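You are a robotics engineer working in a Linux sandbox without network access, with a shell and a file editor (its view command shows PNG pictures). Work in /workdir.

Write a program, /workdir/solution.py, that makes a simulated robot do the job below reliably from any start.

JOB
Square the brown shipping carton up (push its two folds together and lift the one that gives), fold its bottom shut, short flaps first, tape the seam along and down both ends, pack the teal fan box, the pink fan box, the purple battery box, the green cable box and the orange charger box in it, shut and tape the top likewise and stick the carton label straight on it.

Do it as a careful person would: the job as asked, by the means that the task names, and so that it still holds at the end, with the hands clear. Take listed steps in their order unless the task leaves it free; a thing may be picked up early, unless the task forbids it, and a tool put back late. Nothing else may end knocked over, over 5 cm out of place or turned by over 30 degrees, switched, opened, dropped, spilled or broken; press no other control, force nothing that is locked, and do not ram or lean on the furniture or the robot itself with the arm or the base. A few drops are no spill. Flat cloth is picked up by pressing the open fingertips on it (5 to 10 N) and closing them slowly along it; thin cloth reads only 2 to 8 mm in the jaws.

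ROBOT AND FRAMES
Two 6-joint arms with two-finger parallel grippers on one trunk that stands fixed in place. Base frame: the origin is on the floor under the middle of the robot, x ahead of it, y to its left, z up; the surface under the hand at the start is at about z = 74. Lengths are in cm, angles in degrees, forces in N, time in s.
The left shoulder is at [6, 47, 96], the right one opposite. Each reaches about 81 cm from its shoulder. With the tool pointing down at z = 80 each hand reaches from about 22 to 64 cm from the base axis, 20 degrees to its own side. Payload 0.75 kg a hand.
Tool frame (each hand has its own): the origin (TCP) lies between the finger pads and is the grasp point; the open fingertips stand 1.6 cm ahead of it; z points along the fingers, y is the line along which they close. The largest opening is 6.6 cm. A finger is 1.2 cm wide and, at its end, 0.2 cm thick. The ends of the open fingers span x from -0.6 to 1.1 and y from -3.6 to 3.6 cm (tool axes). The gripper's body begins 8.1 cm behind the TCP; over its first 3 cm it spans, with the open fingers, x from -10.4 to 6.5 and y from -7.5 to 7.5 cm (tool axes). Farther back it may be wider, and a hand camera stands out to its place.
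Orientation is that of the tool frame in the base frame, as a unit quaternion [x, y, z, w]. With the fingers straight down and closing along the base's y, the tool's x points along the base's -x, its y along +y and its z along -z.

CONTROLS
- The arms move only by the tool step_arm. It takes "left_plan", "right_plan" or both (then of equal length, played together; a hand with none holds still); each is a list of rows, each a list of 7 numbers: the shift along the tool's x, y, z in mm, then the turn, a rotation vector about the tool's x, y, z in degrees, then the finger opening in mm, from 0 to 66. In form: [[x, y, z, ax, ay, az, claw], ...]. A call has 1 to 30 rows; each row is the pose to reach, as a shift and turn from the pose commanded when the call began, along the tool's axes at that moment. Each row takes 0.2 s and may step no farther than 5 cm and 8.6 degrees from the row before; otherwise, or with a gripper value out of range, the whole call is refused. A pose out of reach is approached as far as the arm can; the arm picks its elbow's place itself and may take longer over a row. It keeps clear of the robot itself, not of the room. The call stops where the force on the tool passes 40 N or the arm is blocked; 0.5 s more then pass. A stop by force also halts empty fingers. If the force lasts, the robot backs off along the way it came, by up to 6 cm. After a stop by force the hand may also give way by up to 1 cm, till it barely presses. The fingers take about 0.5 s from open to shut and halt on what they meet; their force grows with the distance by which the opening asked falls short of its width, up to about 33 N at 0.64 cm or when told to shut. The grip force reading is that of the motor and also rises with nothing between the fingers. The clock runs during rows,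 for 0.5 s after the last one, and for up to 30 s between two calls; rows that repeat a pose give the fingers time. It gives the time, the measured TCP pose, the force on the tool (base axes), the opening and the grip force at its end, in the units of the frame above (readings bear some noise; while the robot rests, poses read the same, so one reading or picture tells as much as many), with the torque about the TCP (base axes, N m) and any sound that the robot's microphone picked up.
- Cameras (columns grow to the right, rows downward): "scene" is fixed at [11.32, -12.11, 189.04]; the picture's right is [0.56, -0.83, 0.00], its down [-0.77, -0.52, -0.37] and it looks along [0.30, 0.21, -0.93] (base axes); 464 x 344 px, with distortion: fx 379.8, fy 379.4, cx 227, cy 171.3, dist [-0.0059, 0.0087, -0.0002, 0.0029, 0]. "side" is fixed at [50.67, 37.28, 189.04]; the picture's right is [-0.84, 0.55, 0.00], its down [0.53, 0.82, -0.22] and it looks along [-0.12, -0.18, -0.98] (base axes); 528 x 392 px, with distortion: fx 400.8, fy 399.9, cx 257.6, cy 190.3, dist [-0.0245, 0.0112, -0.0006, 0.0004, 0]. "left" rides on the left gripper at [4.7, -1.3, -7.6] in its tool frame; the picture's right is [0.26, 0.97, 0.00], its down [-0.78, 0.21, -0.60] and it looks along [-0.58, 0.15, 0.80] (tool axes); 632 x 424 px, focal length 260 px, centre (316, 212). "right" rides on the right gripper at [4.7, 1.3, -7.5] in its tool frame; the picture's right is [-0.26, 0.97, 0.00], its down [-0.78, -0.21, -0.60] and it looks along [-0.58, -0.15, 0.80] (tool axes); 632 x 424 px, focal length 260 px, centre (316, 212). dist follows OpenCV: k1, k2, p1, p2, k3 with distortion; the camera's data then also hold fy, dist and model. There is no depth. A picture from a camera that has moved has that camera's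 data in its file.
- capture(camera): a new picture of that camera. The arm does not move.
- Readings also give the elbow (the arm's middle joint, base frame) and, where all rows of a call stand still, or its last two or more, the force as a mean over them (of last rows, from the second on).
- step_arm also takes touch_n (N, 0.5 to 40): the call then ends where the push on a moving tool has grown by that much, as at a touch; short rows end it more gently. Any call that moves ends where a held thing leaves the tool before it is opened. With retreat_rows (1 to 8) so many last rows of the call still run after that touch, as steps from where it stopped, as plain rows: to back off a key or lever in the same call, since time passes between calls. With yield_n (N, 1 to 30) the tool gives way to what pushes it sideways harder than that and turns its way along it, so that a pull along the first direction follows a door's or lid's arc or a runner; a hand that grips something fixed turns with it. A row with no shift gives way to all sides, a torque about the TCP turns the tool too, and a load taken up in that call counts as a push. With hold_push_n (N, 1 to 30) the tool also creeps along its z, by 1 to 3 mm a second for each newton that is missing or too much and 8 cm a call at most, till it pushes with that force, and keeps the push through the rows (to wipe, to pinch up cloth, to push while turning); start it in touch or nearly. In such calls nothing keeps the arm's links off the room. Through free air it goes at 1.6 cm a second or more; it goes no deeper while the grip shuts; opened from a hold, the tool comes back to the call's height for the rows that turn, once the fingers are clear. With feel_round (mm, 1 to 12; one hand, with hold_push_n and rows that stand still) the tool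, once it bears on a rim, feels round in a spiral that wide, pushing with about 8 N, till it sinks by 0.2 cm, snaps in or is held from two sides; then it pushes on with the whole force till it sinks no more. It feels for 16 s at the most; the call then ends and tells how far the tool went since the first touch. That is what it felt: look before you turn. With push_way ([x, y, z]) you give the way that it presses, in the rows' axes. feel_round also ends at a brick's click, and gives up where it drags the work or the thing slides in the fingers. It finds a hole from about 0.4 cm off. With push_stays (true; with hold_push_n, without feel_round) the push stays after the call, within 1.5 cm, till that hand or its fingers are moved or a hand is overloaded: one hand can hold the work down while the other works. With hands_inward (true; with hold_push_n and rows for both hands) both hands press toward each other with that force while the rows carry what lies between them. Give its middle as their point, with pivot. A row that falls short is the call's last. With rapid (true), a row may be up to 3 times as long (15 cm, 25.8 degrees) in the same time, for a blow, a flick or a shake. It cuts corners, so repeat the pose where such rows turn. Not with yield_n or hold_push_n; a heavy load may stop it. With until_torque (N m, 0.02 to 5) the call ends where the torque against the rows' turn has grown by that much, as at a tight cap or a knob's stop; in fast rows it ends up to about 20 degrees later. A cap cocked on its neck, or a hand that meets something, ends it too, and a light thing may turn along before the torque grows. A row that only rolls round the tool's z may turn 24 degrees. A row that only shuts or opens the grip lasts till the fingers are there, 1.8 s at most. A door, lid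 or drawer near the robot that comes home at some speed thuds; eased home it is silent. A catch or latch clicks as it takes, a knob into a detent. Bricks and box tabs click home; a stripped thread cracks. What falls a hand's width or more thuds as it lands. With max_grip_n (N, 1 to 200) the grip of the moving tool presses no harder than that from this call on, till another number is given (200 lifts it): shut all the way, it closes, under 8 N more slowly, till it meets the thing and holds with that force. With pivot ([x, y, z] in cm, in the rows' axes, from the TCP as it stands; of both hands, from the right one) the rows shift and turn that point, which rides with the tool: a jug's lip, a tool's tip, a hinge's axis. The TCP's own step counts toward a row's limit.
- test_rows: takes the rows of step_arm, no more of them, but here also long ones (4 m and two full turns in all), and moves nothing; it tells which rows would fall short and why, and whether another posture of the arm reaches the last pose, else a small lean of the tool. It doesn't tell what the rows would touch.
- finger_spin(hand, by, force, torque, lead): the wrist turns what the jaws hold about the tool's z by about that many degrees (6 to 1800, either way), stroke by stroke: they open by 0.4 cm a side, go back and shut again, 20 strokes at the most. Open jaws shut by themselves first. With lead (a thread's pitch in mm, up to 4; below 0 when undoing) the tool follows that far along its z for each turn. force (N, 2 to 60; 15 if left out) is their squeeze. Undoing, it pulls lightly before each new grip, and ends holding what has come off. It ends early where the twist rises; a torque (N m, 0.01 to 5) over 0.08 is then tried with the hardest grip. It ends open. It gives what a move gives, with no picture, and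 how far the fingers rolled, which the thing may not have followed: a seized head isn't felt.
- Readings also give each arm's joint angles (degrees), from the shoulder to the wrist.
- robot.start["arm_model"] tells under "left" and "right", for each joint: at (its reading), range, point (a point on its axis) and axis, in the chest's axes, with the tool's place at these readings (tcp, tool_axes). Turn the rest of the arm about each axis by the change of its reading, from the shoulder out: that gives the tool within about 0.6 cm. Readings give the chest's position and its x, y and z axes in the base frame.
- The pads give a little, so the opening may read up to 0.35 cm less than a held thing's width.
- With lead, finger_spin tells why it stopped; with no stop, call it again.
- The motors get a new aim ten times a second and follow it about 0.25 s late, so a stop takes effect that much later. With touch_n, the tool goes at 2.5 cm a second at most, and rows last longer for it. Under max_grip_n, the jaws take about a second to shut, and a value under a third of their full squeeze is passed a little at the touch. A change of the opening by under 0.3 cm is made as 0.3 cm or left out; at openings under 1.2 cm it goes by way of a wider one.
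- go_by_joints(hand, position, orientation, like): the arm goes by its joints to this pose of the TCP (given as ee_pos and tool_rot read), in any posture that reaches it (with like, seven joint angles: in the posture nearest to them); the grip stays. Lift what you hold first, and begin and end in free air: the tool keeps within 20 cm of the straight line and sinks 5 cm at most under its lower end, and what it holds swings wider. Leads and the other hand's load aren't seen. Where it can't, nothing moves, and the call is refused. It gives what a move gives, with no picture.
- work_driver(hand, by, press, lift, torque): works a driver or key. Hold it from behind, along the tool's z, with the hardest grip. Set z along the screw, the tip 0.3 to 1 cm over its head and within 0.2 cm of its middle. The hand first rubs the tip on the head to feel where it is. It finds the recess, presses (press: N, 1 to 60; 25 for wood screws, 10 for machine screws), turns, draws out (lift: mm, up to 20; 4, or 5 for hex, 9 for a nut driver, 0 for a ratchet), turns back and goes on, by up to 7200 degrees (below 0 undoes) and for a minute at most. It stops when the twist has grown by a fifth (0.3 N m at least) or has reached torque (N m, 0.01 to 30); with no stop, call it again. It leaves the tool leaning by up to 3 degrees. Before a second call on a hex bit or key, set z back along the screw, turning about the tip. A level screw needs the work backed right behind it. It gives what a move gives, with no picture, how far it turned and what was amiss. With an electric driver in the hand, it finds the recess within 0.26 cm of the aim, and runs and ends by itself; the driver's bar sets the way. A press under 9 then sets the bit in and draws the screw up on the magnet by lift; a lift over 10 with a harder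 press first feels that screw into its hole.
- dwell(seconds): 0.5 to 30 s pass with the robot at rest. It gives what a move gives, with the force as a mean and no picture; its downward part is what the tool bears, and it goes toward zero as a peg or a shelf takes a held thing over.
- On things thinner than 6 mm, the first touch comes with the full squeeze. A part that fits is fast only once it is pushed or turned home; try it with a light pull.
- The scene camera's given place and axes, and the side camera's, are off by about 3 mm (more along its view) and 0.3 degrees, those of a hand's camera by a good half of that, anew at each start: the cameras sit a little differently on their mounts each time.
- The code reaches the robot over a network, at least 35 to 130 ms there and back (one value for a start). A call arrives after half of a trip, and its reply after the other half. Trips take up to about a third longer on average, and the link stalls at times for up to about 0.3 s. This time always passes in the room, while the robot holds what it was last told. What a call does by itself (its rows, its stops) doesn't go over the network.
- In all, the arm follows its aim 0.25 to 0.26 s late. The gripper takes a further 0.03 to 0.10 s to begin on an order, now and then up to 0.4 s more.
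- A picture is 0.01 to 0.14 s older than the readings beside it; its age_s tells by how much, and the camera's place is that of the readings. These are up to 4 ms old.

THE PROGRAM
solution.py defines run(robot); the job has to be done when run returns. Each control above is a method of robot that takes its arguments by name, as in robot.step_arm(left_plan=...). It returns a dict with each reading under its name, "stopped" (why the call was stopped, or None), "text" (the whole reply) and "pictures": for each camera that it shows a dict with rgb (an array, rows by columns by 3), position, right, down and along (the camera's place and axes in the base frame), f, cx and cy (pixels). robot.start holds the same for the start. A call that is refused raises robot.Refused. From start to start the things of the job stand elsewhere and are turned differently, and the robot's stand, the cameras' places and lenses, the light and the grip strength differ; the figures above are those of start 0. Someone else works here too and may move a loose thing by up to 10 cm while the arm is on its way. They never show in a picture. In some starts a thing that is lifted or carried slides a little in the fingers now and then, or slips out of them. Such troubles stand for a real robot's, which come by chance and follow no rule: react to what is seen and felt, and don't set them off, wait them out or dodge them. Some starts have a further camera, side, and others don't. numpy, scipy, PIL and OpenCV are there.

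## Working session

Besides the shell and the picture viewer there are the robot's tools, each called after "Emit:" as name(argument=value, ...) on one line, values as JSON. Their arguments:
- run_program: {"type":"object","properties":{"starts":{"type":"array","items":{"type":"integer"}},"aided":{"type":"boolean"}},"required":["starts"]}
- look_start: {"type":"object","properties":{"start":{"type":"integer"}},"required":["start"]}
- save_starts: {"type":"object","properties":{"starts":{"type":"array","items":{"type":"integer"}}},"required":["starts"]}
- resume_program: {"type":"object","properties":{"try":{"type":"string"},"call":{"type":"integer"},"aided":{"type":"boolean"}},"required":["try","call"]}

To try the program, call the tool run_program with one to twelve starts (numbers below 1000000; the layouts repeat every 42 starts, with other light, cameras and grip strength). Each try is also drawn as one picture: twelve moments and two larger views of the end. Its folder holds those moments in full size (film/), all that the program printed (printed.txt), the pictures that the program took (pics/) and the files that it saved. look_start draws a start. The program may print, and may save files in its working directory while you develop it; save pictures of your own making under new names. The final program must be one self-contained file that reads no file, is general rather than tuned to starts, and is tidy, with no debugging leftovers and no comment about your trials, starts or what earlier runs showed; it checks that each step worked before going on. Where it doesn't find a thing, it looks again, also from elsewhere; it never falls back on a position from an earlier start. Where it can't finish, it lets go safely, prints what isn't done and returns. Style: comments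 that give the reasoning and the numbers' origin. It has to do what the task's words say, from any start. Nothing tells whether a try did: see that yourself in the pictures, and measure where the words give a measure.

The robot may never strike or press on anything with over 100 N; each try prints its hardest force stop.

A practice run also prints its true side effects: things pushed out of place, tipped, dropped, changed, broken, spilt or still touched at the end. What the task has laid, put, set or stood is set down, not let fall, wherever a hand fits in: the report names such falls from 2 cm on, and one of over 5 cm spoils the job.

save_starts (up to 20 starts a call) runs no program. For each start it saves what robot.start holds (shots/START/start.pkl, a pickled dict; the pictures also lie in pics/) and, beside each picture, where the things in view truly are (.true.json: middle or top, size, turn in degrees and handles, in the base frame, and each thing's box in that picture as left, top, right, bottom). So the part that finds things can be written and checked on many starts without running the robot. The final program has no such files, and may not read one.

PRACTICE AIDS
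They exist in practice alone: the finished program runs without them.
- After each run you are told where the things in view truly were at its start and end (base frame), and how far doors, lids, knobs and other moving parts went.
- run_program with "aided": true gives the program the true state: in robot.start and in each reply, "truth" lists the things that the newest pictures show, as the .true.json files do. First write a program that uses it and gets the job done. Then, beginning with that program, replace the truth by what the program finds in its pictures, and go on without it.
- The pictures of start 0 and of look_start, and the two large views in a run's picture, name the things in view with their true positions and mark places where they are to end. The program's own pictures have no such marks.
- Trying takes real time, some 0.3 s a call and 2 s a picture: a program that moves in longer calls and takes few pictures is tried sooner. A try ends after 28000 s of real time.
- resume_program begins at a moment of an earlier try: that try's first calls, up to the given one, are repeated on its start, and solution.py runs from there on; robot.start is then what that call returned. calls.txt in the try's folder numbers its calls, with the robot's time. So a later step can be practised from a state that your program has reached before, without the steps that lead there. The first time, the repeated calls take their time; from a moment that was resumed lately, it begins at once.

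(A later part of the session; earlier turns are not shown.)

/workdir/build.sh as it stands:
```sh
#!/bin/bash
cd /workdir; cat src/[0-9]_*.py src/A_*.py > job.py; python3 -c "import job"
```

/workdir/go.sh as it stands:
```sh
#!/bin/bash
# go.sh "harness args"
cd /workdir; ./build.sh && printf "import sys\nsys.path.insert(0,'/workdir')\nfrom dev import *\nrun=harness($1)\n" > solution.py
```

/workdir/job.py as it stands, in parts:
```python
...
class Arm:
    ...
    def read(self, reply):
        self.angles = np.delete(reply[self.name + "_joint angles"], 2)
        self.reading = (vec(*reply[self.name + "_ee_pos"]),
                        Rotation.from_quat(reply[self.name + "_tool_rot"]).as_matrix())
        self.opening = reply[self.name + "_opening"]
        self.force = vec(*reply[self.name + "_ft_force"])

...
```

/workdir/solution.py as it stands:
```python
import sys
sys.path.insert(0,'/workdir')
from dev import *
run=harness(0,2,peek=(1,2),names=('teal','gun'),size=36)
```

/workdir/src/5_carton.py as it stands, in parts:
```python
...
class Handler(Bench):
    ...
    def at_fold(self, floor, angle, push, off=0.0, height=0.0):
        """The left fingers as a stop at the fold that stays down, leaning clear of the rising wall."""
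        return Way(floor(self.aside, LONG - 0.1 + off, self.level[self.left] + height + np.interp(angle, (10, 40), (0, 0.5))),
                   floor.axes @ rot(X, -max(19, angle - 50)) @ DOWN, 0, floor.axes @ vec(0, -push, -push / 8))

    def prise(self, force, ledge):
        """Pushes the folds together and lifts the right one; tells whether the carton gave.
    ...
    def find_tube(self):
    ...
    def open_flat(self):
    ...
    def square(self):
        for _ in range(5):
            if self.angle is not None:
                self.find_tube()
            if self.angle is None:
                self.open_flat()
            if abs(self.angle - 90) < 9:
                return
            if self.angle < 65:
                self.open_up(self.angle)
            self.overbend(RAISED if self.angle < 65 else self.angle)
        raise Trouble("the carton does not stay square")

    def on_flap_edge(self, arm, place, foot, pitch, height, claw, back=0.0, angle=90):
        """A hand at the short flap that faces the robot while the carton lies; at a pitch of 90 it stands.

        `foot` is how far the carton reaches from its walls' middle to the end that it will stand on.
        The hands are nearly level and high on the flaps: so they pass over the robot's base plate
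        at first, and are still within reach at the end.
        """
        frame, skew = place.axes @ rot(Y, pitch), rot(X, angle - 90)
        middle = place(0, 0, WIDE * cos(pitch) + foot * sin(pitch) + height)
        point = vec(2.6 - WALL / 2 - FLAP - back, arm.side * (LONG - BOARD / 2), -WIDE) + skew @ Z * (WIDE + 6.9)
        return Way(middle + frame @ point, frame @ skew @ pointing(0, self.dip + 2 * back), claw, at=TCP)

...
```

```bash
cd /workdir && cat runs/173_start252/log.txt | cut -c1-220; ./go.sh "0,2,log=(1,2),names=('teal','gun')"
```

```text
== 0 finding the things: call 26 t=34 cpu=4 carton 40.3 8.4 -3 | C[40.9 17.8 74.2]-93/0 bw178 gun[39.1 -21.9 76.9]2/0 roller[52.0 -21.5 69.3]11 lw2 rw2 teal[38.7 37.8 77.3]-7/0
roomiest [40.3  8.4 -2.5] 0 14.0
#33 go:1100 L e[-0.2 0.2 -0.5] F[-3 1 1] o0.0 R e[-0.4 -0.3 -0.2] F[-3 -4 -1] o0.0 | bw178 gun[39.1 -21.9 76.9]2/0 roller[52.0 -21.5 69.3]11 lw2 rw2 teal[38.7 37.8 77.3]-7/0
#36 go:1100 L e[0.1 -0.2 0.1] F[2 -1 1] o0.0 R e[0.3 0.3 -0.0] F[1 1 1] o0.0 | bw178 gun[39.1 -21.9 76.9]2/0 roller[52.0 -21.5 69.3]11 lw2 rw2 teal[38.7 37.8 77.3]-7/0
#39 go:1100 L e[0.3 -0.2 -0.2] F[6 -1 -3] o0.0 R e[-0.2 0.4 -0.5] F[4 6 -2] o0.0 | bw178 gun[39.1 -22.5 76.9]3/0 roller[52.0 -21.8 69.3]11 lw2 rw2 teal[38.7 39.6 77.3]0/0
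#42 prise:1111 L e[0.0 -0.1 -0.2] F[-4 2 1] o0.0 R e[-0.2 -0.1 -0.4] F[-4 -4 1] o0.0 | bw178 gun[39.1 -22.5 76.9]3/0 roller[52.0 -21.8 69.3]11 lw2 rw2 teal[38.7 39.7 77.3]0/0
   ! 43 {'stopped in row 11 (left hand)': 'the force on the tool changed by as much as was asked; the c'} [('41.4 31.8 75.7', '-2 0 2'), ('39.2 -13.5 77.6', '0 -1 0')]
#45 touch:346 L e[0.0 0.0 0.0] F[-2 0 2] o0.0 | bw178 gun[39.1 -22.5 76.9]3/0 roller[52.0 -21.8 69.3]11 lw2 rw2 teal[38.7 39.7 77.3]0/0
   ! 46 {'stopped in row 5 (left hand)': 'the force on the tool changed by as much as was asked; the c'} [('41.7 31.8 75.7', '-1 1 -0'), ('39.2 -13.5 77.6', '1 1 -1')]
#48 touch:346 L e[0.0 0.0 0.0] F[-1 1 -0] o0.0 | bw178 gun[39.1 -22.5 76.9]3/0 roller[52.0 -21.8 69.3]11 lw2 rw2 teal[38.7 39.7 77.3]0/0
   ! 49 {'stopped in row 13 (right hand)': 'the force on the tool changed by as much as was asked; the c'} [('41.8 31.7 75.7', '0 0 0'), ('39.7 -13.1 76.2', '-2 -1 -1')]
#51 touch:346 R e[0.0 0.0 0.0] F[-2 -1 -1] o0.0 | bw178 gun[39.1 -22.6 76.9]3/0 roller[52.0 -21.9 69.3]11 lw2 rw2 teal[38.7 39.7 77.3]0/0
   ! 52 {'stopped in row 9 (right hand)': 'the force on the tool changed by as much as was asked; the c'} [('41.8 31.8 75.7', '0 -0 1'), ('40.2 -12.8 75.6', '-2 -1 0')]
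#54 touch:346 R e[0.0 0.0 0.0] F[-2 -1 0] o0.0 | bw178 gun[39.1 -22.6 76.9]3/0 roller[52.0 -21.9 69.3]11 lw2 rw2 teal[38.7 39.7 77.3]0/0
   ! 55 {'stopped in row 8 (right hand)': 'the force on the tool changed by as much as was asked; the c'} [('41.7 31.8 75.7', '-0 -0 -0'), ('40.2 -12.9 75.7', '-3 -3 0')]
#57 touch:346 R e[0.0 0.0 0.0] F[-3 -3 0] o0.0 | bw178 gun[39.1 -22.7 76.9]3/0 roller[52.0 -22.0 69.3]11 lw2 rw2 teal[38.7 39.7 77.3]0/0
#60 prise:1116 L e[0.4 -0.0 0.4] F[4 -1 -4] o0.0 R e[0.4 0.3 0.3] F[2 2 -3] o0.0 | bw178 gun[39.1 -22.7 76.9]3/0 roller[52.0 -22.0 69.3]11 lw2 rw2 teal[38.7 39.7 77.3]0/0
#63 prise:1116 L e[-0.1 0.1 -0.0] F[-0 2 7] o0.0 R e[0.2 0.4 0.5] F[-0 1 2] o0.0 | bw178 gun[39.1 -22.7 76.9]3/0 roller[52.0 -22.0 69.3]11 lw2 rw2 teal[38.7 39.7 77.3]0/0
level [-0.1 -0.3]
#66 prise:1119 R e[0.1 0.6 0.4] F[-4 -8 2] o0.0 | bw178 gun[39.1 -22.7 76.9]3/0 roller[52.0 -22.0 69.3]11 lw2 rw2 teal[38.7 39.7 77.3]0/0
#69 go:1100 L e[0.2 0.4 -0.0] F[-3 12 3] o0.0 R e[0.3 0.6 0.6] F[-4 -14 0] o0.0 | bw178 gun[39.1 -22.7 76.9]3/0 roller[52.0 -22.0 69.3]11 lw2 rw2 teal[38.7 39.7 77.3]0/0
apart 43.33003514602768
#72 go:1100 L e[0.3 0.2 0.0] F[0 23 -3] o0.0 R e[0.8 0.6 0.3] F[3 -17 -2] o0.0 | bw172 gun[39.1 -22.7 76.9]3/0 roller[52.0 -22.0 69.3]11 lw8 rw8 teal[38.7 39.7 77.3]0/0
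apart 43.09896432084777
#75 go:1100 L e[-0.2 -0.1 -0.1] F[6 3 -4] o0.0 R e[0.5 0.2 0.4] F[1 -4 -0] o0.0 | C[40.7 18.4 74.4]-92/1 bw134 lw46 rw46 teal[38.7 39.7 77.3]0/0
apart 39.98508663527068
#78 go:1100 L e[0.1 -0.2 0.0] F[1 3 0] o0.0 R e[0.5 0.5 0.6] F[0 -3 -2] o0.0 | C[40.9 18.4 74.4]-92/1 bw126 lw54 rw54 teal[38.7 39.7 77.3]0/0
#81 go:1100 L e[0.2 0.1 0.2] F[2 -0 1] o0.0 R e[0.6 0.4 1.0] F[-0 -1 1] o0.0 | bw171 gun[39.1 -22.7 76.9]3/0 roller[52.0 -22.0 69.3]11 lw9 rw9 teal[38.7 39.7 77.3]0/0
#84 prise:1129 R e[0.5 0.3 0.5] F[1 0 -3] o0.0 | bw171 gun[39.1 -22.7 76.9]3/0 roller[52.0 -22.0 69.3]11 lw9 rw9 teal[38.7 39.7 77.3]0/0
#87 open_up:1141 L e[-0.1 -0.0 0.1] F[-0 0 -4] o0.0 R e[0.1 -0.0 -0.1] F[-2 -3 -0] o6.6 | bw171 gun[39.1 -22.7 76.9]3/0 roller[52.0 -22.0 69.3]11 lw9 rw9 teal[38.7 39.7 77.3]0/0
#90 open_up:1141 L e[0.1 -0.0 0.4] F[0 0 2] o0.0 R e[0.3 -0.0 0.5] F[0 1 3] o6.6 | bw171 gun[39.1 -22.7 76.9]3/0 roller[52.0 -22.0 69.3]11 lw9 rw9 teal[38.7 39.7 77.3]0/0
#93 open_up:1141 L e[-0.1 0.0 0.2] F[-6 1 9] o0.0 R e[0.0 -0.0 0.2] F[0 1 3] o6.6 | bw171 gun[39.1 -22.7 76.9]3/0 roller[52.0 -22.0 69.3]11 lw9 rw9 teal[38.7 39.7 77.3]0/0
#96 open_up:1146 L e[0.8 0.5 0.0] F[2 6 2] o0.0 R e[0.1 0.2 0.3] F[-4 -10 1] o6.6 | bw98 lw82 rw82 teal[38.9 39.4 77.3]-1/0
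#99 open_up:1150 R e[0.1 0.2 -0.2] F[1 -2 15] o6.6 | bw95 lw85 rw85 teal[38.9 39.4 77.3]-1/0
#102 open_up:1152 L e[0.2 0.1 -0.5] F[0 0 -2] o0.0 | bw95 lw85 rw85 teal[38.9 39.4 77.3]-1/0
#105 overbend:1163 L e[-0.4 -0.0 -0.1] F[-5 6 -2] o0.0 | bw95 lw85 rw85 teal[38.9 39.4 77.3]-1/0
#108 overbend:1164 L e[0.2 0.4 -0.5] F[1 -2 12] o0.0 | bw95 lw85 rw85 teal[38.9 39.4 77.3]-1/0
#111 overbend:1166 L e[0.2 0.7 -0.6] F[2 0 9] o0.0 R e[0.0 -0.3 -0.4] F[-3 -7 7] o6.6 | C[40.9 3.7 74.2]-92/0 bw78 lw102 rw102 teal[38.9 39.4 77.3]-1/0
#114 overbend:1170 R e[0.2 0.1 -0.6] F[3 2 -1] o6.6 | C[40.9 3.7 74.2]-92/0 bw79 lw101 rw101 teal[38.9 39.4 77.3]-1/0
#117 overbend:1171 L e[0.4 0.2 -0.0] F[4 -2 1] o0.0 | C[40.5 3.8 74.4]-94/1 bw45 lw135 rw135 teal[38.9 39.4 77.3]-1/0
#121 overbend:1174 L e[0.2 -0.0 -0.5] F[0 -0 -3] o0.0 | C[40.6 3.8 74.2]-94/0 teal[38.9 39.4 77.3]-1/0
tube [40.5  3.7 -4.  92. ]
== 1 squaring the carton: call 126 t=121 cpu=3 carton 40.5 3.7 -4 | C[40.6 3.8 74.2]-94/0 gun[39.1 -22.7 76.9]3/0 roller[52.0 -22.0 69.3]11 teal[38.9 39.4 77.3]-1/0
tube [40.5  3.7 -3.9 92. ]
#129 go:1243 L e[-0.1 -0.2 0.0] F[1 -1 2] o5.0 R e[0.5 -0.3 -0.2] F[-0 -2 2] o5.0 | C[40.6 3.8 74.2]-94/0 teal[38.9 39.4 77.3]-1/0
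#132 go:1243 L e[0.2 0.0 -0.2] F[-1 -0 2] o5.0 R e[0.1 -0.3 0.1] F[-1 2 2] o5.0 | C[40.6 3.8 74.2]-94/0 gun[39.1 -22.7 76.9]3/0 roller[52.0 -22.0 69.3]11 teal[38.9 39.4 77.3]-1/0
#135 go:1243 L e[-0.2 -0.1 0.2] F[-0 3 2] o5.0 R e[0.0 -0.2 0.1] F[-1 -4 2] o5.0 | C[40.7 3.8 74.2]-93/0 teal[38.9 39.4 77.3]-1/0
#138 stand_up:1249 L e[-0.2 -0.2 0.2] F[0 2 1] o0.3 R e[0.0 -0.1 0.1] F[-0 -1 2] o0.3 | C[40.7 3.7 74.2]-93/0 lbf-2 teal[38.9 39.4 77.3]-1/0
#141 go:1243 L e[-0.4 -0.1 -0.1] F[-5 3 -3] o0.2 R e[-0.3 0.4 -0.3] F[-6 -6 -4] o0.3 | C[24.0 4.3 88.6]-89/90 bbf-1 rbf1 teal[38.9 39.4 77.3]-1/0
#144 go:1243 L e[0.3 0.2 0.3] F[0 1 4] o0.2 R e[-0.2 0.4 0.3] F[6 9 5] o0.3 | C[24.4 4.4 88.2]-91/90 bbf-1 teal[38.9 39.4 77.3]-1/0
#147 stand_up:1255 L e[0.3 0.1 0.2] F[0 0 2] o4.0 R e[0.0 0.2 0.2] F[2 1 -1] o4.1 | C[24.4 4.4 88.1]-91/90 bbf-1 teal[38.9 39.4 77.3]-1/0
#150 stand_up:1256 L e[-0.1 0.0 -0.1] F[3 -5 1] o4.0 R e[-0.1 0.2 -0.2] F[3 7 2] o4.1 | C[24.4 4.5 88.1]-91/90 bbf-2 teal[38.9 39.4 77.3]-1/0
headstand 82295.30648017087 58183.814332121256
== 2 standing it bottom up: call 155 t=146 cpu=1 carton 33.4 4.4 -0 | C[24.4 4.5 88.1]-91/90 bbf-2 teal[38.9 39.4 77.3]-1/0
```

Emit:
run_program(starts=[252])

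```text
start 252: the program ran to its end; ended at 146 s after 100 calls; force stops 3, the hardest at 52 N; side effects: none; picture: runs/174_start252/film.png
truly, at the start (base frame, cm): teal fan box middle [38.7, 37.8, 77.3], turned -7.0 degrees; brown shipping carton inside top [36.4, 18.0, 83.3], turned -93.0 degrees; pink fan box middle [48.0, 48.9, 77.3], turned 175.0 degrees; purple battery box middle [23.4, 54.9, 75.2], turned -101.0 degrees; green cable box middle [45.4, 59.1, 75.2], turned 5.0 degrees; orange charger box middle [31.3, 58.6, 75.7], turned -82.0 degrees; carton label middle [45.5, -39.3, 81.5], turned -68.0 degrees; brown shipping carton back bottom flap middle [30.4, 0.3, 75.2], turned to 0.0 degrees (shut 90.0, open 0.0); brown shipping carton back wall middle [40.0, -0.2, 75.2], turned to 178.0 degrees (shut 90.0, open 0.0); brown shipping carton front bottom flap middle [31.3, 18.2, 74.2], turned to 0.0 degrees (shut 90.0, open 0.0); brown shipping carton left bottom flap middle [31.8, 21.7, 74.9], turned to 0.0 degrees (shut 90.0, open 0.0); brown shipping carton back top flap middle [49.6, -0.7, 75.2], turned to 0.0 degrees (shut 90.0, open 0.0); brown shipping carton left wall middle [41.1, 21.3, 74.9], turned to 2.0 degrees (shut 90.0, open 0.0); red tape gun middle [39.1, -21.9, 76.9], turned 2.0 degrees; brown shipping carton front top flap middle [50.5, 17.3, 74.2], turned to 0.0 degrees (shut 90.0, open 0.0); brown shipping carton left top flap middle [50.3, 20.8, 74.9], turned to 0.0 degrees (shut 90.0, open 0.0)
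truly, at the end (base frame, cm): brown shipping carton middle [41.2, 10.5, 74.2], turned -94.0 degrees; teal fan box middle [40.2, 29.1, 77.3], turned -24.0 degrees; brown shipping carton inside top [36.8, 10.8, 83.3], turned -94.0 degrees; pink fan box middle [48.0, 48.9, 77.3], turned 175.0 degrees; purple battery box middle [23.4, 54.9, 75.2], turned -101.0 degrees; green cable box middle [45.4, 59.1, 75.2], turned 5.0 degrees; orange charger box middle [31.3, 58.6, 75.7], turned -82.0 degrees; carton label middle [45.5, -39.3, 81.5], turned -68.0 degrees; brown shipping carton back bottom flap middle [30.4, -5.5, 81.1], turned to 0.1 degrees (shut 90.0, open 0.0); brown shipping carton right bottom flap middle [30.5, -9.7, 77.4], turned to -0.1 degrees (shut 90.0, open 0.0); brown shipping carton back wall middle [40.0, -6.2, 81.1], turned to 158.7 degrees (shut 90.0, open 0.0); brown shipping carton left bottom flap middle [32.3, 15.4, 77.8], turned to 0.0 degrees (shut 90.0, open 0.0); red tape gun middle [39.0, -22.6, 76.9], turned 3.0 degrees; brown shipping carton right wall middle [39.7, -10.4, 77.5], turned to 21.3 degrees (shut 90.0, open 0.0); brown shipping carton left wall middle [41.6, 14.7, 77.8], turned to 21.3 degrees (shut 90.0, open 0.0); brown shipping carton back top flap middle [49.6, -6.9, 81.1], turned to 0.1 degrees (shut 90.0, open 0.0)
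truly, parts that move: brown shipping carton back bottom flap turns from 90 (shut) to 0 (open) degrees: 0 at the start, 0 to 0.1 on the way, 0.1 at the end; brown shipping carton back wall turns from 90 (shut) to 0 (open) degrees: 178 at the start, 101.8 to 178 on the way, 158.7 at the end; brown shipping carton front bottom flap turns from 90 (shut) to 0 (open) degrees: 0 at the start, 0 to 0.1 on the way, 0.1 at the end; brown shipping carton left bottom flap turns from 90 (shut) to 0 (open) degrees: 0 at the start, 0 to 0 on the way, 0 at the end; brown shipping carton back top flap turns from 90 (shut) to 0 (open) degrees: 0 at the start, 0 to 0.1 on the way, 0.1 at the end; brown shipping carton left wall turns from 90 (shut) to 0 (open) degrees: 2 at the start, 2 to 78.2 on the way, 21.3 at the end; brown shipping carton front top flap turns from 90 (shut) to 0 (open) degrees: 0 at the start, 0 to 0.2 on the way, 0.2 at the end; brown shipping carton left top flap turns from 90 (shut) to 0 (open) degrees: 0 at the start, 0 to 0 on the way, 0 at the end
```

```bash
cd /workdir && cat runs/174_start252/log.txt | sed 's/gun\[[^]]*\][^ ]* roller\[[^]]*\][0-9]* //' | cut -c1-260 | tail -n +22; cat runs/174_start252/printed.txt; ls runs/174_start252
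```

```text
apart 43.300963956245035
#44 go:1100 L e[0.4 0.2 0.1] F[1 23 -5] o0.0 R e[0.4 0.6 0.2] F[5 -16 -2] o0.0 | 
apart 43.09348483160678
#45 go:1100 L e[-0.2 -0.2 -0.0] F[5 3 -5] o0.0 R e[0.2 0.1 0.2] F[1 -4 -2] o0.0 | 
apart 40.01774731217288
#46 go:1100 L e[0.1 -0.2 0.1] F[2 3 0] o0.0 R e[0.1 0.5 0.6] F[0 -3 -2] o0.0 | 
#47 go:1100 L e[0.2 -0.1 0.2] F[1 -1 1] o0.0 R e[0.3 0.3 0.9] F[1 0 2] o0.0 | 
#48 prise:1129 R e[0.3 0.2 0.5] F[1 1 -3] o0.0 | 
#49 open_up:1141 L e[0.0 -0.1 0.2] F[1 -1 -3] o0.0 R e[-0.1 0.1 -0.1] F[-2 -2 0] o6.6 | 
#50 open_up:1141 L e[0.1 0.0 0.4] F[0 -1 2] o0.0 R e[0.3 -0.0 0.5] F[1 1 1] o6.6 | 
#51 open_up:1141 L e[0.1 -0.0 0.2] F[-2 1 8] o0.0 R e[-0.1 -0.1 0.1] F[0 -0 1] o6.6 | 
   ! 52 {'stopped in row 24 (left hand)': 'the force on the tool passed its limit at 42 N (the readings'} [('42.2 17.4 78.0', '2 -0 6'), ('39.5 -8.8 92.8', '3 0 2')]
#52 open_up:1146 L e[0.0 0.0 0.0] F[2 -0 6] o0.0 R e[0.0 0.0 0.0] F[3 0 2] o6.6 | 
FAILED in 1 call 56 Trouble('the arm was stopped: stopped in row 24 (left hand): the force on the tool passed   ['square:1205', 'open_up:1146', 'move:337']
While squaring the carton, the arm was stopped: stopped in row 24 (left hand): the force on the tool passed its limit at 42 N (the readings are from after the stop); the commanded pose is now the measured one.
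#57 back_off:2114 L e[0.1 0.1 -0.0] F[-2 2 4] o0.6 | 
#58 back_off:2116 L e[-0.1 0.1 -0.6] F[4 -2 -3] o0.6 | 
#59 lift:897 L e[-0.1 0.2 -0.8] F[1 -0 -3] o0.6 | 
#60 back_off:2114 R e[-0.1 -0.0 -0.1] F[0 1 -0] o6.6 | 
#61 back_off:2116 R e[-0.7 0.0 -0.6] F[0 0 -4] o6.6 | 
#62 lift:897 R e[-0.5 -0.0 -0.6] F[1 1 -3] o6.6 | 
tube [41.2 10.7 -3.9 20.1]
#68 open_up:1141 L e[-0.2 0.2 -0.5] F[-4 2 0] o0.0 R e[-0.2 0.3 -0.2] F[-4 -3 1] o6.6 | 
#69 open_up:1141 L e[0.2 -1.6 1.5] F[-4 -3 20] o0.0 R e[-0.1 0.1 0.2] F[0 1 2] o6.6 | 
   ! 70 {'stopped in row 1 (left hand)': 'the force on the tool passed its limit at 45 N (the readings'} [('42.1 22.4 78.4', '-4 -4 23'), ('39.1 -16.0 82.0', '2 1 -2')]
#70 open_up:1141 L e[0.0 0.0 0.0] F[-4 -4 23] o0.0 R e[0.0 0.0 0.0] F[2 1 -2] o6.6 | 
FAILED in 1 call 74 Trouble('the arm was stopped: stopped in row 1 (left hand): the force on the tool passed i  ['square:1205', 'open_up:1141', 'move:337']
While squaring the carton, the arm was stopped: stopped in row 1 (left hand): the force on the tool passed its limit at 45 N (the readings are from after the stop); the commanded pose is now the measured one.
#75 back_off:2114 L e[-0.2 0.2 0.2] F[1 -2 -1] o0.6 | 
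#76 back_off:2116 L e[0.2 1.4 -0.7] F[0 0 -4] o0.6 | 
#77 lift:897 L e[0.9 1.4 -0.8] F[1 0 -2] o0.6 | 
#78 back_off:2114 R e[-0.1 0.0 0.1] F[2 2 -1] o6.6 | 
#79 back_off:2116 R e[-0.0 -0.3 0.0] F[0 1 -3] o6.6 | 
#80 lift:897 R e[0.1 -0.5 -0.1] F[1 2 -2] o6.6 | 
tube [41.2 10.7 -3.9 20.1]
#86 open_up:1141 L e[-0.5 0.9 -0.0] F[-3 2 2] o0.0 R e[0.1 -0.2 -0.0] F[-4 -2 0] o6.6 | 
#87 open_up:1141 L e[-0.2 -0.7 0.6] F[-3 -2 13] o0.0 R e[-0.1 0.0 0.3] F[1 0 2] o6.6 | 
#88 open_up:1141 L e[0.3 0.4 -0.1] F[-0 -1 9] o0.0 R e[-0.2 0.4 0.5] F[-3 1 9] o6.5 | 
   ! 89 {'stopped in row 20 (left hand)': 'the force on the tool passed its limit at 52 N (the readings'} [('42.6 17.9 77.5', '-4 1 2'), ('39.2 -9.2 92.2', '4 3 1')]
#89 open_up:1146 L e[0.0 0.0 0.0] F[-4 1 2] o0.0 R e[0.0 0.0 0.0] F[4 3 1] o6.6 | 
FAILED in 1 call 93 Trouble('the arm was stopped: stopped in row 20 (left hand): the force on the tool passed   ['square:1205', 'open_up:1146', 'move:337']
While squaring the carton, the arm was stopped: stopped in row 20 (left hand): the force on the tool passed its limit at 52 N (the readings are from after the stop); the commanded pose is now the measured one.
#94 back_off:2114 L e[0.1 0.2 0.0] F[-1 1 0] o0.6 | 
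#95 back_off:2116 L e[-0.0 0.3 -1.5] F[5 -2 -3] o0.6 | 
#96 lift:897 L e[0.3 0.2 -1.7] F[0 0 -3] o0.6 | 
#97 back_off:2114 R e[-0.1 -0.0 0.1] F[2 2 -0] o6.6 | 
#98 back_off:2116 R e[0.0 0.3 -0.7] F[1 0 -3] o6.6 | 
#99 lift:897 R e[0.0 0.2 -0.6] F[1 0 -3] o6.6 | 
GAVE UP
all.txt
calls.txt
ck1.pkl
fail56.png
fail74.png
fail93.png
film
film.png
log.txt
pics
printed.txt
solution.py
views.pkl
```

View /workdir/runs/174_start252/film.png

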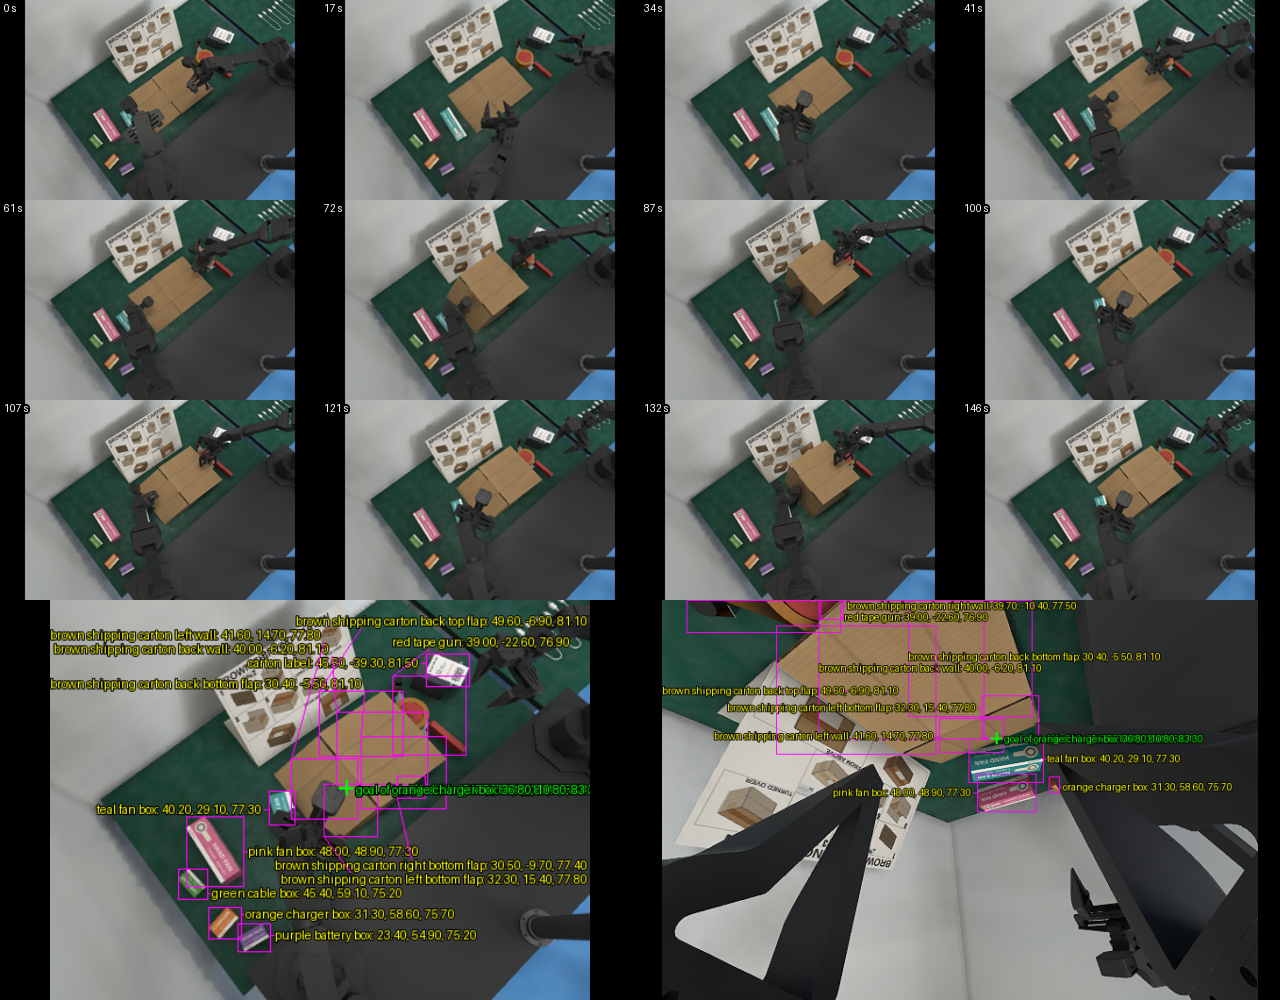

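View /workdir/runs/174_start252/fail56.png

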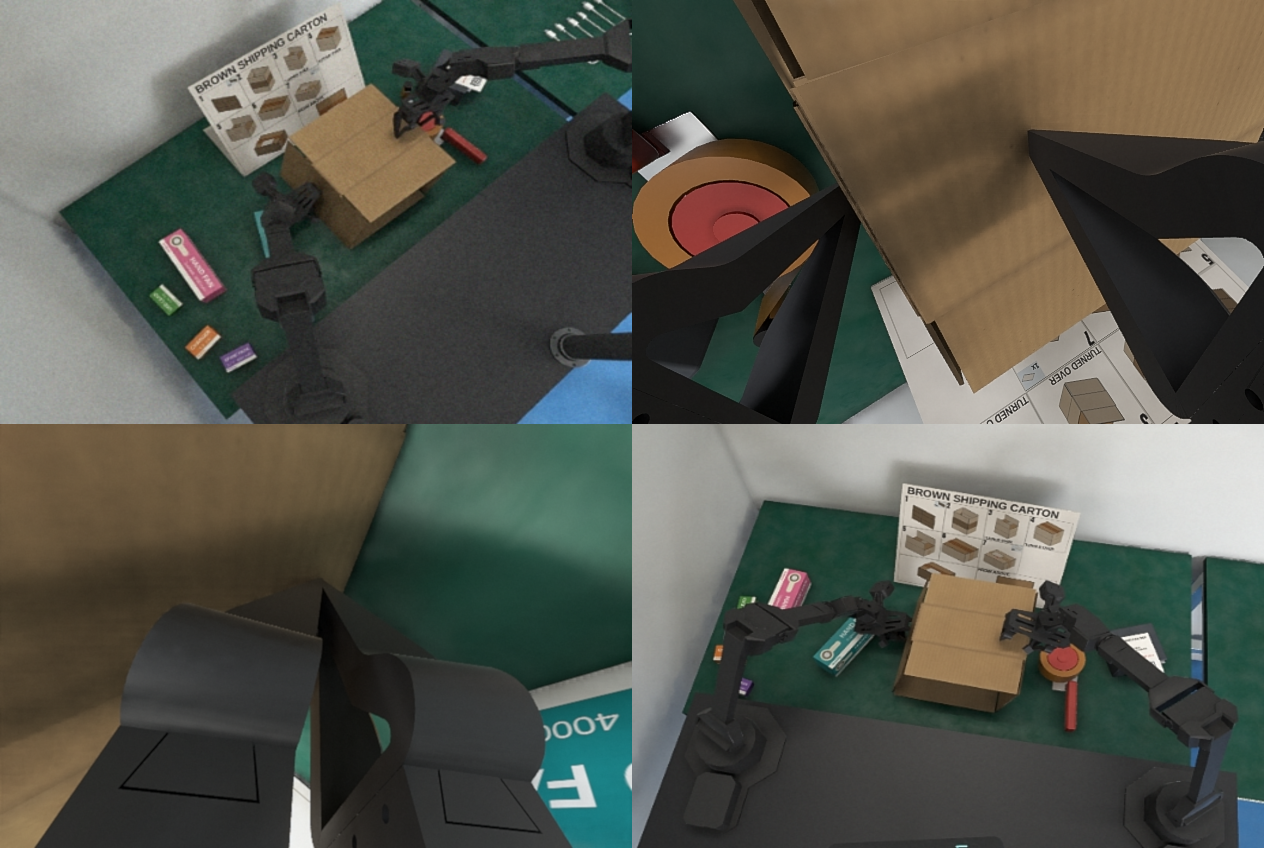

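```bash
cd /workdir && cat src/3_things.py; grep -n "def clearance" -A25 job.py | head -60
```

```text
# ---------------------------------------------------------------------------------------------
# The things. Sizes are measured on them; each has its own frame, with heights above the table.
# ---------------------------------------------------------------------------------------------

def table_grid(height):
    """Points a cm apart over the part of the table that the hands reach."""
    x, y = np.meshgrid(np.arange(14.0, 76), np.arange(-56.0, 70), indexing="ij")
    return np.dstack([x, y, np.full_like(x, TABLE + height)])


@dataclass(frozen=True)
class Thing:
    name: str
    paint: tuple        # its colours, and those that show where it is not
    parts: tuple        # its coloured parts, each a convex cloud of points
    patch: float        # half the width of the first part, by which it is sought
    area: float         # cm2 of its colours that a clear view shows at least
    period: float = 180
    share: float = 0.75  # of the outline that has its colours at least
    plain: "Thing" = None  # the same with fewer colours; it keeps the fit off a neighbour that has the others

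    def refine(self, views, guess, spread=(2, 2, 8)):
        """Its place near the guess, or None if what is there does not look like it."""
        rough = self.plain and self.plain.refine(views, guess, 3 * vec(*spread))
        near = (rough or guess).moved
        place = near(*fit(views, self.paint, lambda *by: placed(near(*by), *self.parts), (0, 0, 0), spread))
        share, area = evidence(views, self.paint, placed(place, *self.parts))
        if share > self.share and area > self.area and place.distance(rough or place) < 1.5:
            return replace(place, yaw=wrap(place.yaw, self.period))
        return rough

    def search(self, views, allowed=lambda points: True):
        """Its place anywhere on the table. Steep views count most, as low ones smear it along their line."""
        middle = self.parts[0].mean(0)
        grid = table_grid(middle[2])
        seen = sum(view.sample(view.mask(*self.paint[0]), grid) * view.axes[2, 2] ** 2 for view in views)
        spots = cv2.GaussianBlur(seen, (0, 0), self.patch) - cv2.GaussianBlur(seen, (0, 0), 2 * self.patch)
        spots *= allowed(grid)
        for _ in range(3):
            spot = grid[np.unravel_index(spots.argmax(), spots.shape)]
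            guesses = [Place(*spot[:2], yaw).moved(*-middle[:2]) for yaw in np.arange(0, self.period, 6)]
            guess = max(guesses, key=lambda place: cover(views, self.paint, placed(place, *self.parts)))
            place = self.refine(views, guess, (1 + self.patch, 1 + self.patch, 15))
            if place:
                return place
            spots[np.linalg.norm(grid - spot, axis=2) < 2 * self.patch] = 0
        return None


def standing(size):
    return block(vec(*size), (0, 0, size[2] / 2))


FAN, SMALL, CHARGER = (18.4, 5.9, 6.6), (7.2, 4.0, 2.4), (7.0, 4.2, 3.4)
SIZES = dict(teal=FAN, pink=FAN, purple=SMALL, green=SMALL, orange=CHARGER)
BOXES = {colour: Thing(colour + " box", ((colour,), ("table",)), (standing(size),), size[1] / 2,
                       0.25 * size[0] * size[1]) for colour, size in SIZES.items()}

# From near by, over the dark table, a hand camera overexposes them, the orange one to a pale brown.
# A fan box then reaches out of the picture, so that the white leaflet could pass for one of its ends.
PALE_BOXES = {colour: replace(box, paint=(("brown" if colour == "orange" else colour, "white"), ("table",)),
                              plain=box if SIZES[colour] == FAN else None) for colour, box in BOXES.items()}

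CARD = ("brown",), ("table", "white")
FLAT = 28.4, 42.7, 1.1
FLAT_CARTON = Thing("flat carton", CARD, (standing(FLAT),), 10, 400)

# The tape gun lies on its side, x from the handle to the nose; its roll's hub and its handle are red.
GUN = Thing("tape gun", (("red",), ("table", "brown", "white")),
            (disc(3.7, (3.63, 0.85, 5.3)), block(vec(13.0, 2.15, 2.85), (-8.85, -1.8, 2.85))), 3, 35, 360)

# Its whole outline, for when it has fallen: handle, roll and the tape that runs to the nose.
GUN_PAINT = ("red", "brown"), ("table",)
GUN_PARTS = (GUN.parts[1], np.r_[disc(5.6, (3.6, 0.85, 0.5)), disc(5.6, (3.6, 0.85, 5.3))],
             block(vec(5.7, 4, 4.8), (12.5, -3.6, 2.9)))


def tumbled_gun(x, y, z, yaw, pitch, roll):
    """With the middle of its handle at this point, or as near to it as lets the gun rest on the table."""
    axes = rot(Z, yaw) @ rot(Y, pitch) @ rot(X, roll)
    parts = [(part - GUN_PARTS[0].mean(0)) @ axes.T for part in GUN_PARTS]
    resting = TABLE - np.vstack(parts)[:, 2].min()
    return [part + (x, y, np.clip(z, resting, resting + 1)) for part in parts]


LABEL_SIZE, LABEL_HEIGHT = vec(11.4, 7.6, 0), 7.5
LABEL = Thing("label", (("white",), ("table", "dark")), (block(LABEL_SIZE, (0, 0, LABEL_HEIGHT)),), 3, 40)

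# The squared carton, x across it and y along its seams: half its outer size, and its panels.
WIDE, LONG, WALL, FLAP = 9.35, 12.9, 10.1, 9.15
BOARD = 0.35  # the card's thickness; the folds lie in its inner face
BOTTOM, TOP = 19.4, 10.4  # height of the shut bottom while it stands on its top flaps, and of the shut top
OVER_FLAPS = BOARD + WALL + FLAP + 2.5


def upper_edge(side, angle):
    """Of the carton lying open toward the robot, its end walls at `angle` to the table (90 is square)."""
    across = 2 * (WIDE - BOARD)
    return vec(0, side * (LONG - BOARD + BOARD * sin(angle)) - across * cos(angle), 2 * BOARD + across * sin(angle))


def tube(x, y, yaw, angle):
    section = [vec(0, LONG, 0), vec(0, -LONG, 0), upper_edge(1, angle), upper_edge(-1, angle)]
    return placed(Place(x, y, yaw), np.array([p + X * k * (WALL / 2 + FLAP) for p in section for k in (-1, 0, 1)]))


def carton(height, share=0.75):
    """The square carton with an outline this high, as its flaps stand."""
    return Thing("carton", CARD, (standing((2 * WIDE, 2 * LONG, height)),), 8, 200, share=share)


def creased(top):
    """With only its long flaps standing."""
    flaps = (block(vec(BOARD, 2 * LONG, FLAP), (side * WIDE, 0, top + FLAP / 2 - BOARD)) for side in (-1, 1))
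    return replace(carton(top, 0.5), parts=(*carton(top).parts, *flaps))


HEADSTAND, OPEN_CARTON = carton(WALL + 2 * FLAP, 0.4), carton(BOARD + WALL + FLAP, 0.5)


@dataclass(frozen=True)
class Block:
    """Something to keep clear of."""
    place: Place
    size: tuple

    def gap(self, points):
        beyond = np.abs(self.place.local(points)) - vec(*self.size) * (0.5, 0.5, 1)
        return np.linalg.norm(np.maximum(beyond, 0), axis=-1) + np.minimum(beyond.max(-1), 0)


def gun_blocks(gun):
    """Handle, roll (as an eight-pointed star within its circle's reach) and nose."""
    return [Block(gun.moved(-8.0, -1.2), (14.8, 3.4, 4.3)), Block(gun.moved(12.5, -3.6), (5.7, 5.2, 5.6)),
            *(Block(gun.moved(3.63, 0.85, a), (10.9, 4.5, 5.8)) for a in (0, 45, 90, 135))]


def feeder_block(label):
    return Block(label.moved(2.6), (11.8, 12.0, LABEL_HEIGHT))


# The robot's own base plate and the arms' pedestals on it, with the margin that the robot keeps from them.
BASE = [Block(Place(0, 0), (35, 160, 9.7)), *(Block(Place(0, y), (35, 28, 14)) for y in (-47, 47))]
# The hand behind its fingers, in the tool's axes: their rail, the camera, the bracket opposite it, the wrist.
HAND_BODY = np.r_[block(vec(3.6, 15, 2.5), (0, 0, -9.35)), block(vec(2.3, 5, 2.2), (5.35, 0, -8.5)),
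                  block(vec(4.9, 5.2, 4), (-7.95, 0, -11.5)), block(vec(6, 7, 6), (0, 0, -HAND))]


def clearance(tcp, axes, blocks):
    return min(b.gap(tcp + HAND_BODY @ axes.T).min() for b in blocks)
853:def clearance(tcp, axes, blocks):
854-    return min(b.gap(tcp + HAND_BODY @ axes.T).min() for b in blocks)
855-
856-
857-# ---------------------------------------------------------------------------------------------
858-# The bench: what stands where
859-# ---------------------------------------------------------------------------------------------
860-
861-def looking(target, axes, distance):
862-    """Has the target in the half of the hand camera's picture that the fingers leave free."""
863-    return Way(target, axes, OPEN, at=vec(4.7, 0, -7.6) + distance * vec(-sin(17), 0, cos(17)))
864-
865-
866-class Bench:
867-    """Finds the things and keeps their places."""
868-
869-    def __init__(self, robot):
870-        self.arms = Arms(robot)
871-        self.eyes = Eyes(robot, self.arms)
872-        self.left, self.right = self.both = self.arms.both
873-        self.move = self.arms.move
874-        self.carton = self.angle = self.spot = self.gun = self.label = None
875-        self.twist = 0.0
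876-        self.boxes = {}
877-        self.seen = None, []
878-        self.taping = None  # while the tape gun is out of its place: the height of the seam
```

```bash
cd /workdir && cp -r src tmp/src170 && python3 - <<'E'
p='src/5_carton.py'; s=open(p).read()
s=s.replace('''        """The left fingers as a stop at the fold that stays down, leaning clear of the rising wall."""
''','''        """The left fingers as a stop at the fold that stays down, leaning clear of the rising wall.

        They lean no more than they must: from 17 degrees on, the end of their rail is as low as a fan box.
        """
''')
s=s.replace("rot(X, -max(19, angle - 50))","rot(X, -max(12, angle - 50))")
s=s.replace("rot(X, angle - 90)","rot(X, 90 - angle)")
s=s.replace('''        for _ in range(5):
            if self.angle is not None:
                self.find_tube()
            if self.angle is None:
                self.open_flat()
            if abs(self.angle - 90) < 9:
''','''        for least in (85, 85, 84, 83, 81):  # the outline gives the angle to about 2 degrees
            if self.angle is not None:
                self.find_tube()
            if self.angle is None:
                self.open_flat()
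            if least < self.angle < 99:
''')
open(p,'w').write(s)
E
diff tmp/src170/5_carton.py src/5_carton.py; ./go.sh "0,2,log=(1,2),names=('teal',),every=lambda w:w.startswith(('open_up','overbend','stand_up','go:124','go:125'))"
```

```text
68c68,71
<         """The left fingers as a stop at the fold that stays down, leaning clear of the rising wall."""
---
>         """The left fingers as a stop at the fold that stays down, leaning clear of the rising wall.
> 
>         They lean no more than they must: from 17 degrees on, the end of their rail is as low as a fan box.
>         """
70c73
<                    floor.axes @ rot(X, -max(19, angle - 50)) @ DOWN, 0, floor.axes @ vec(0, -push, -push / 8))
---
>                    floor.axes @ rot(X, -max(12, angle - 50)) @ DOWN, 0, floor.axes @ vec(0, -push, -push / 8))
189c192
<         for _ in range(5):
---
>         for least in (85, 85, 84, 83, 81):  # the outline gives the angle to about 2 degrees
194c197
<             if abs(self.angle - 90) < 9:
---
>             if least < self.angle < 99:
208c211
<         frame, skew = place.axes @ rot(Y, pitch), rot(X, angle - 90)
---
>         frame, skew = place.axes @ rot(Y, pitch), rot(X, 90 - angle)
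```

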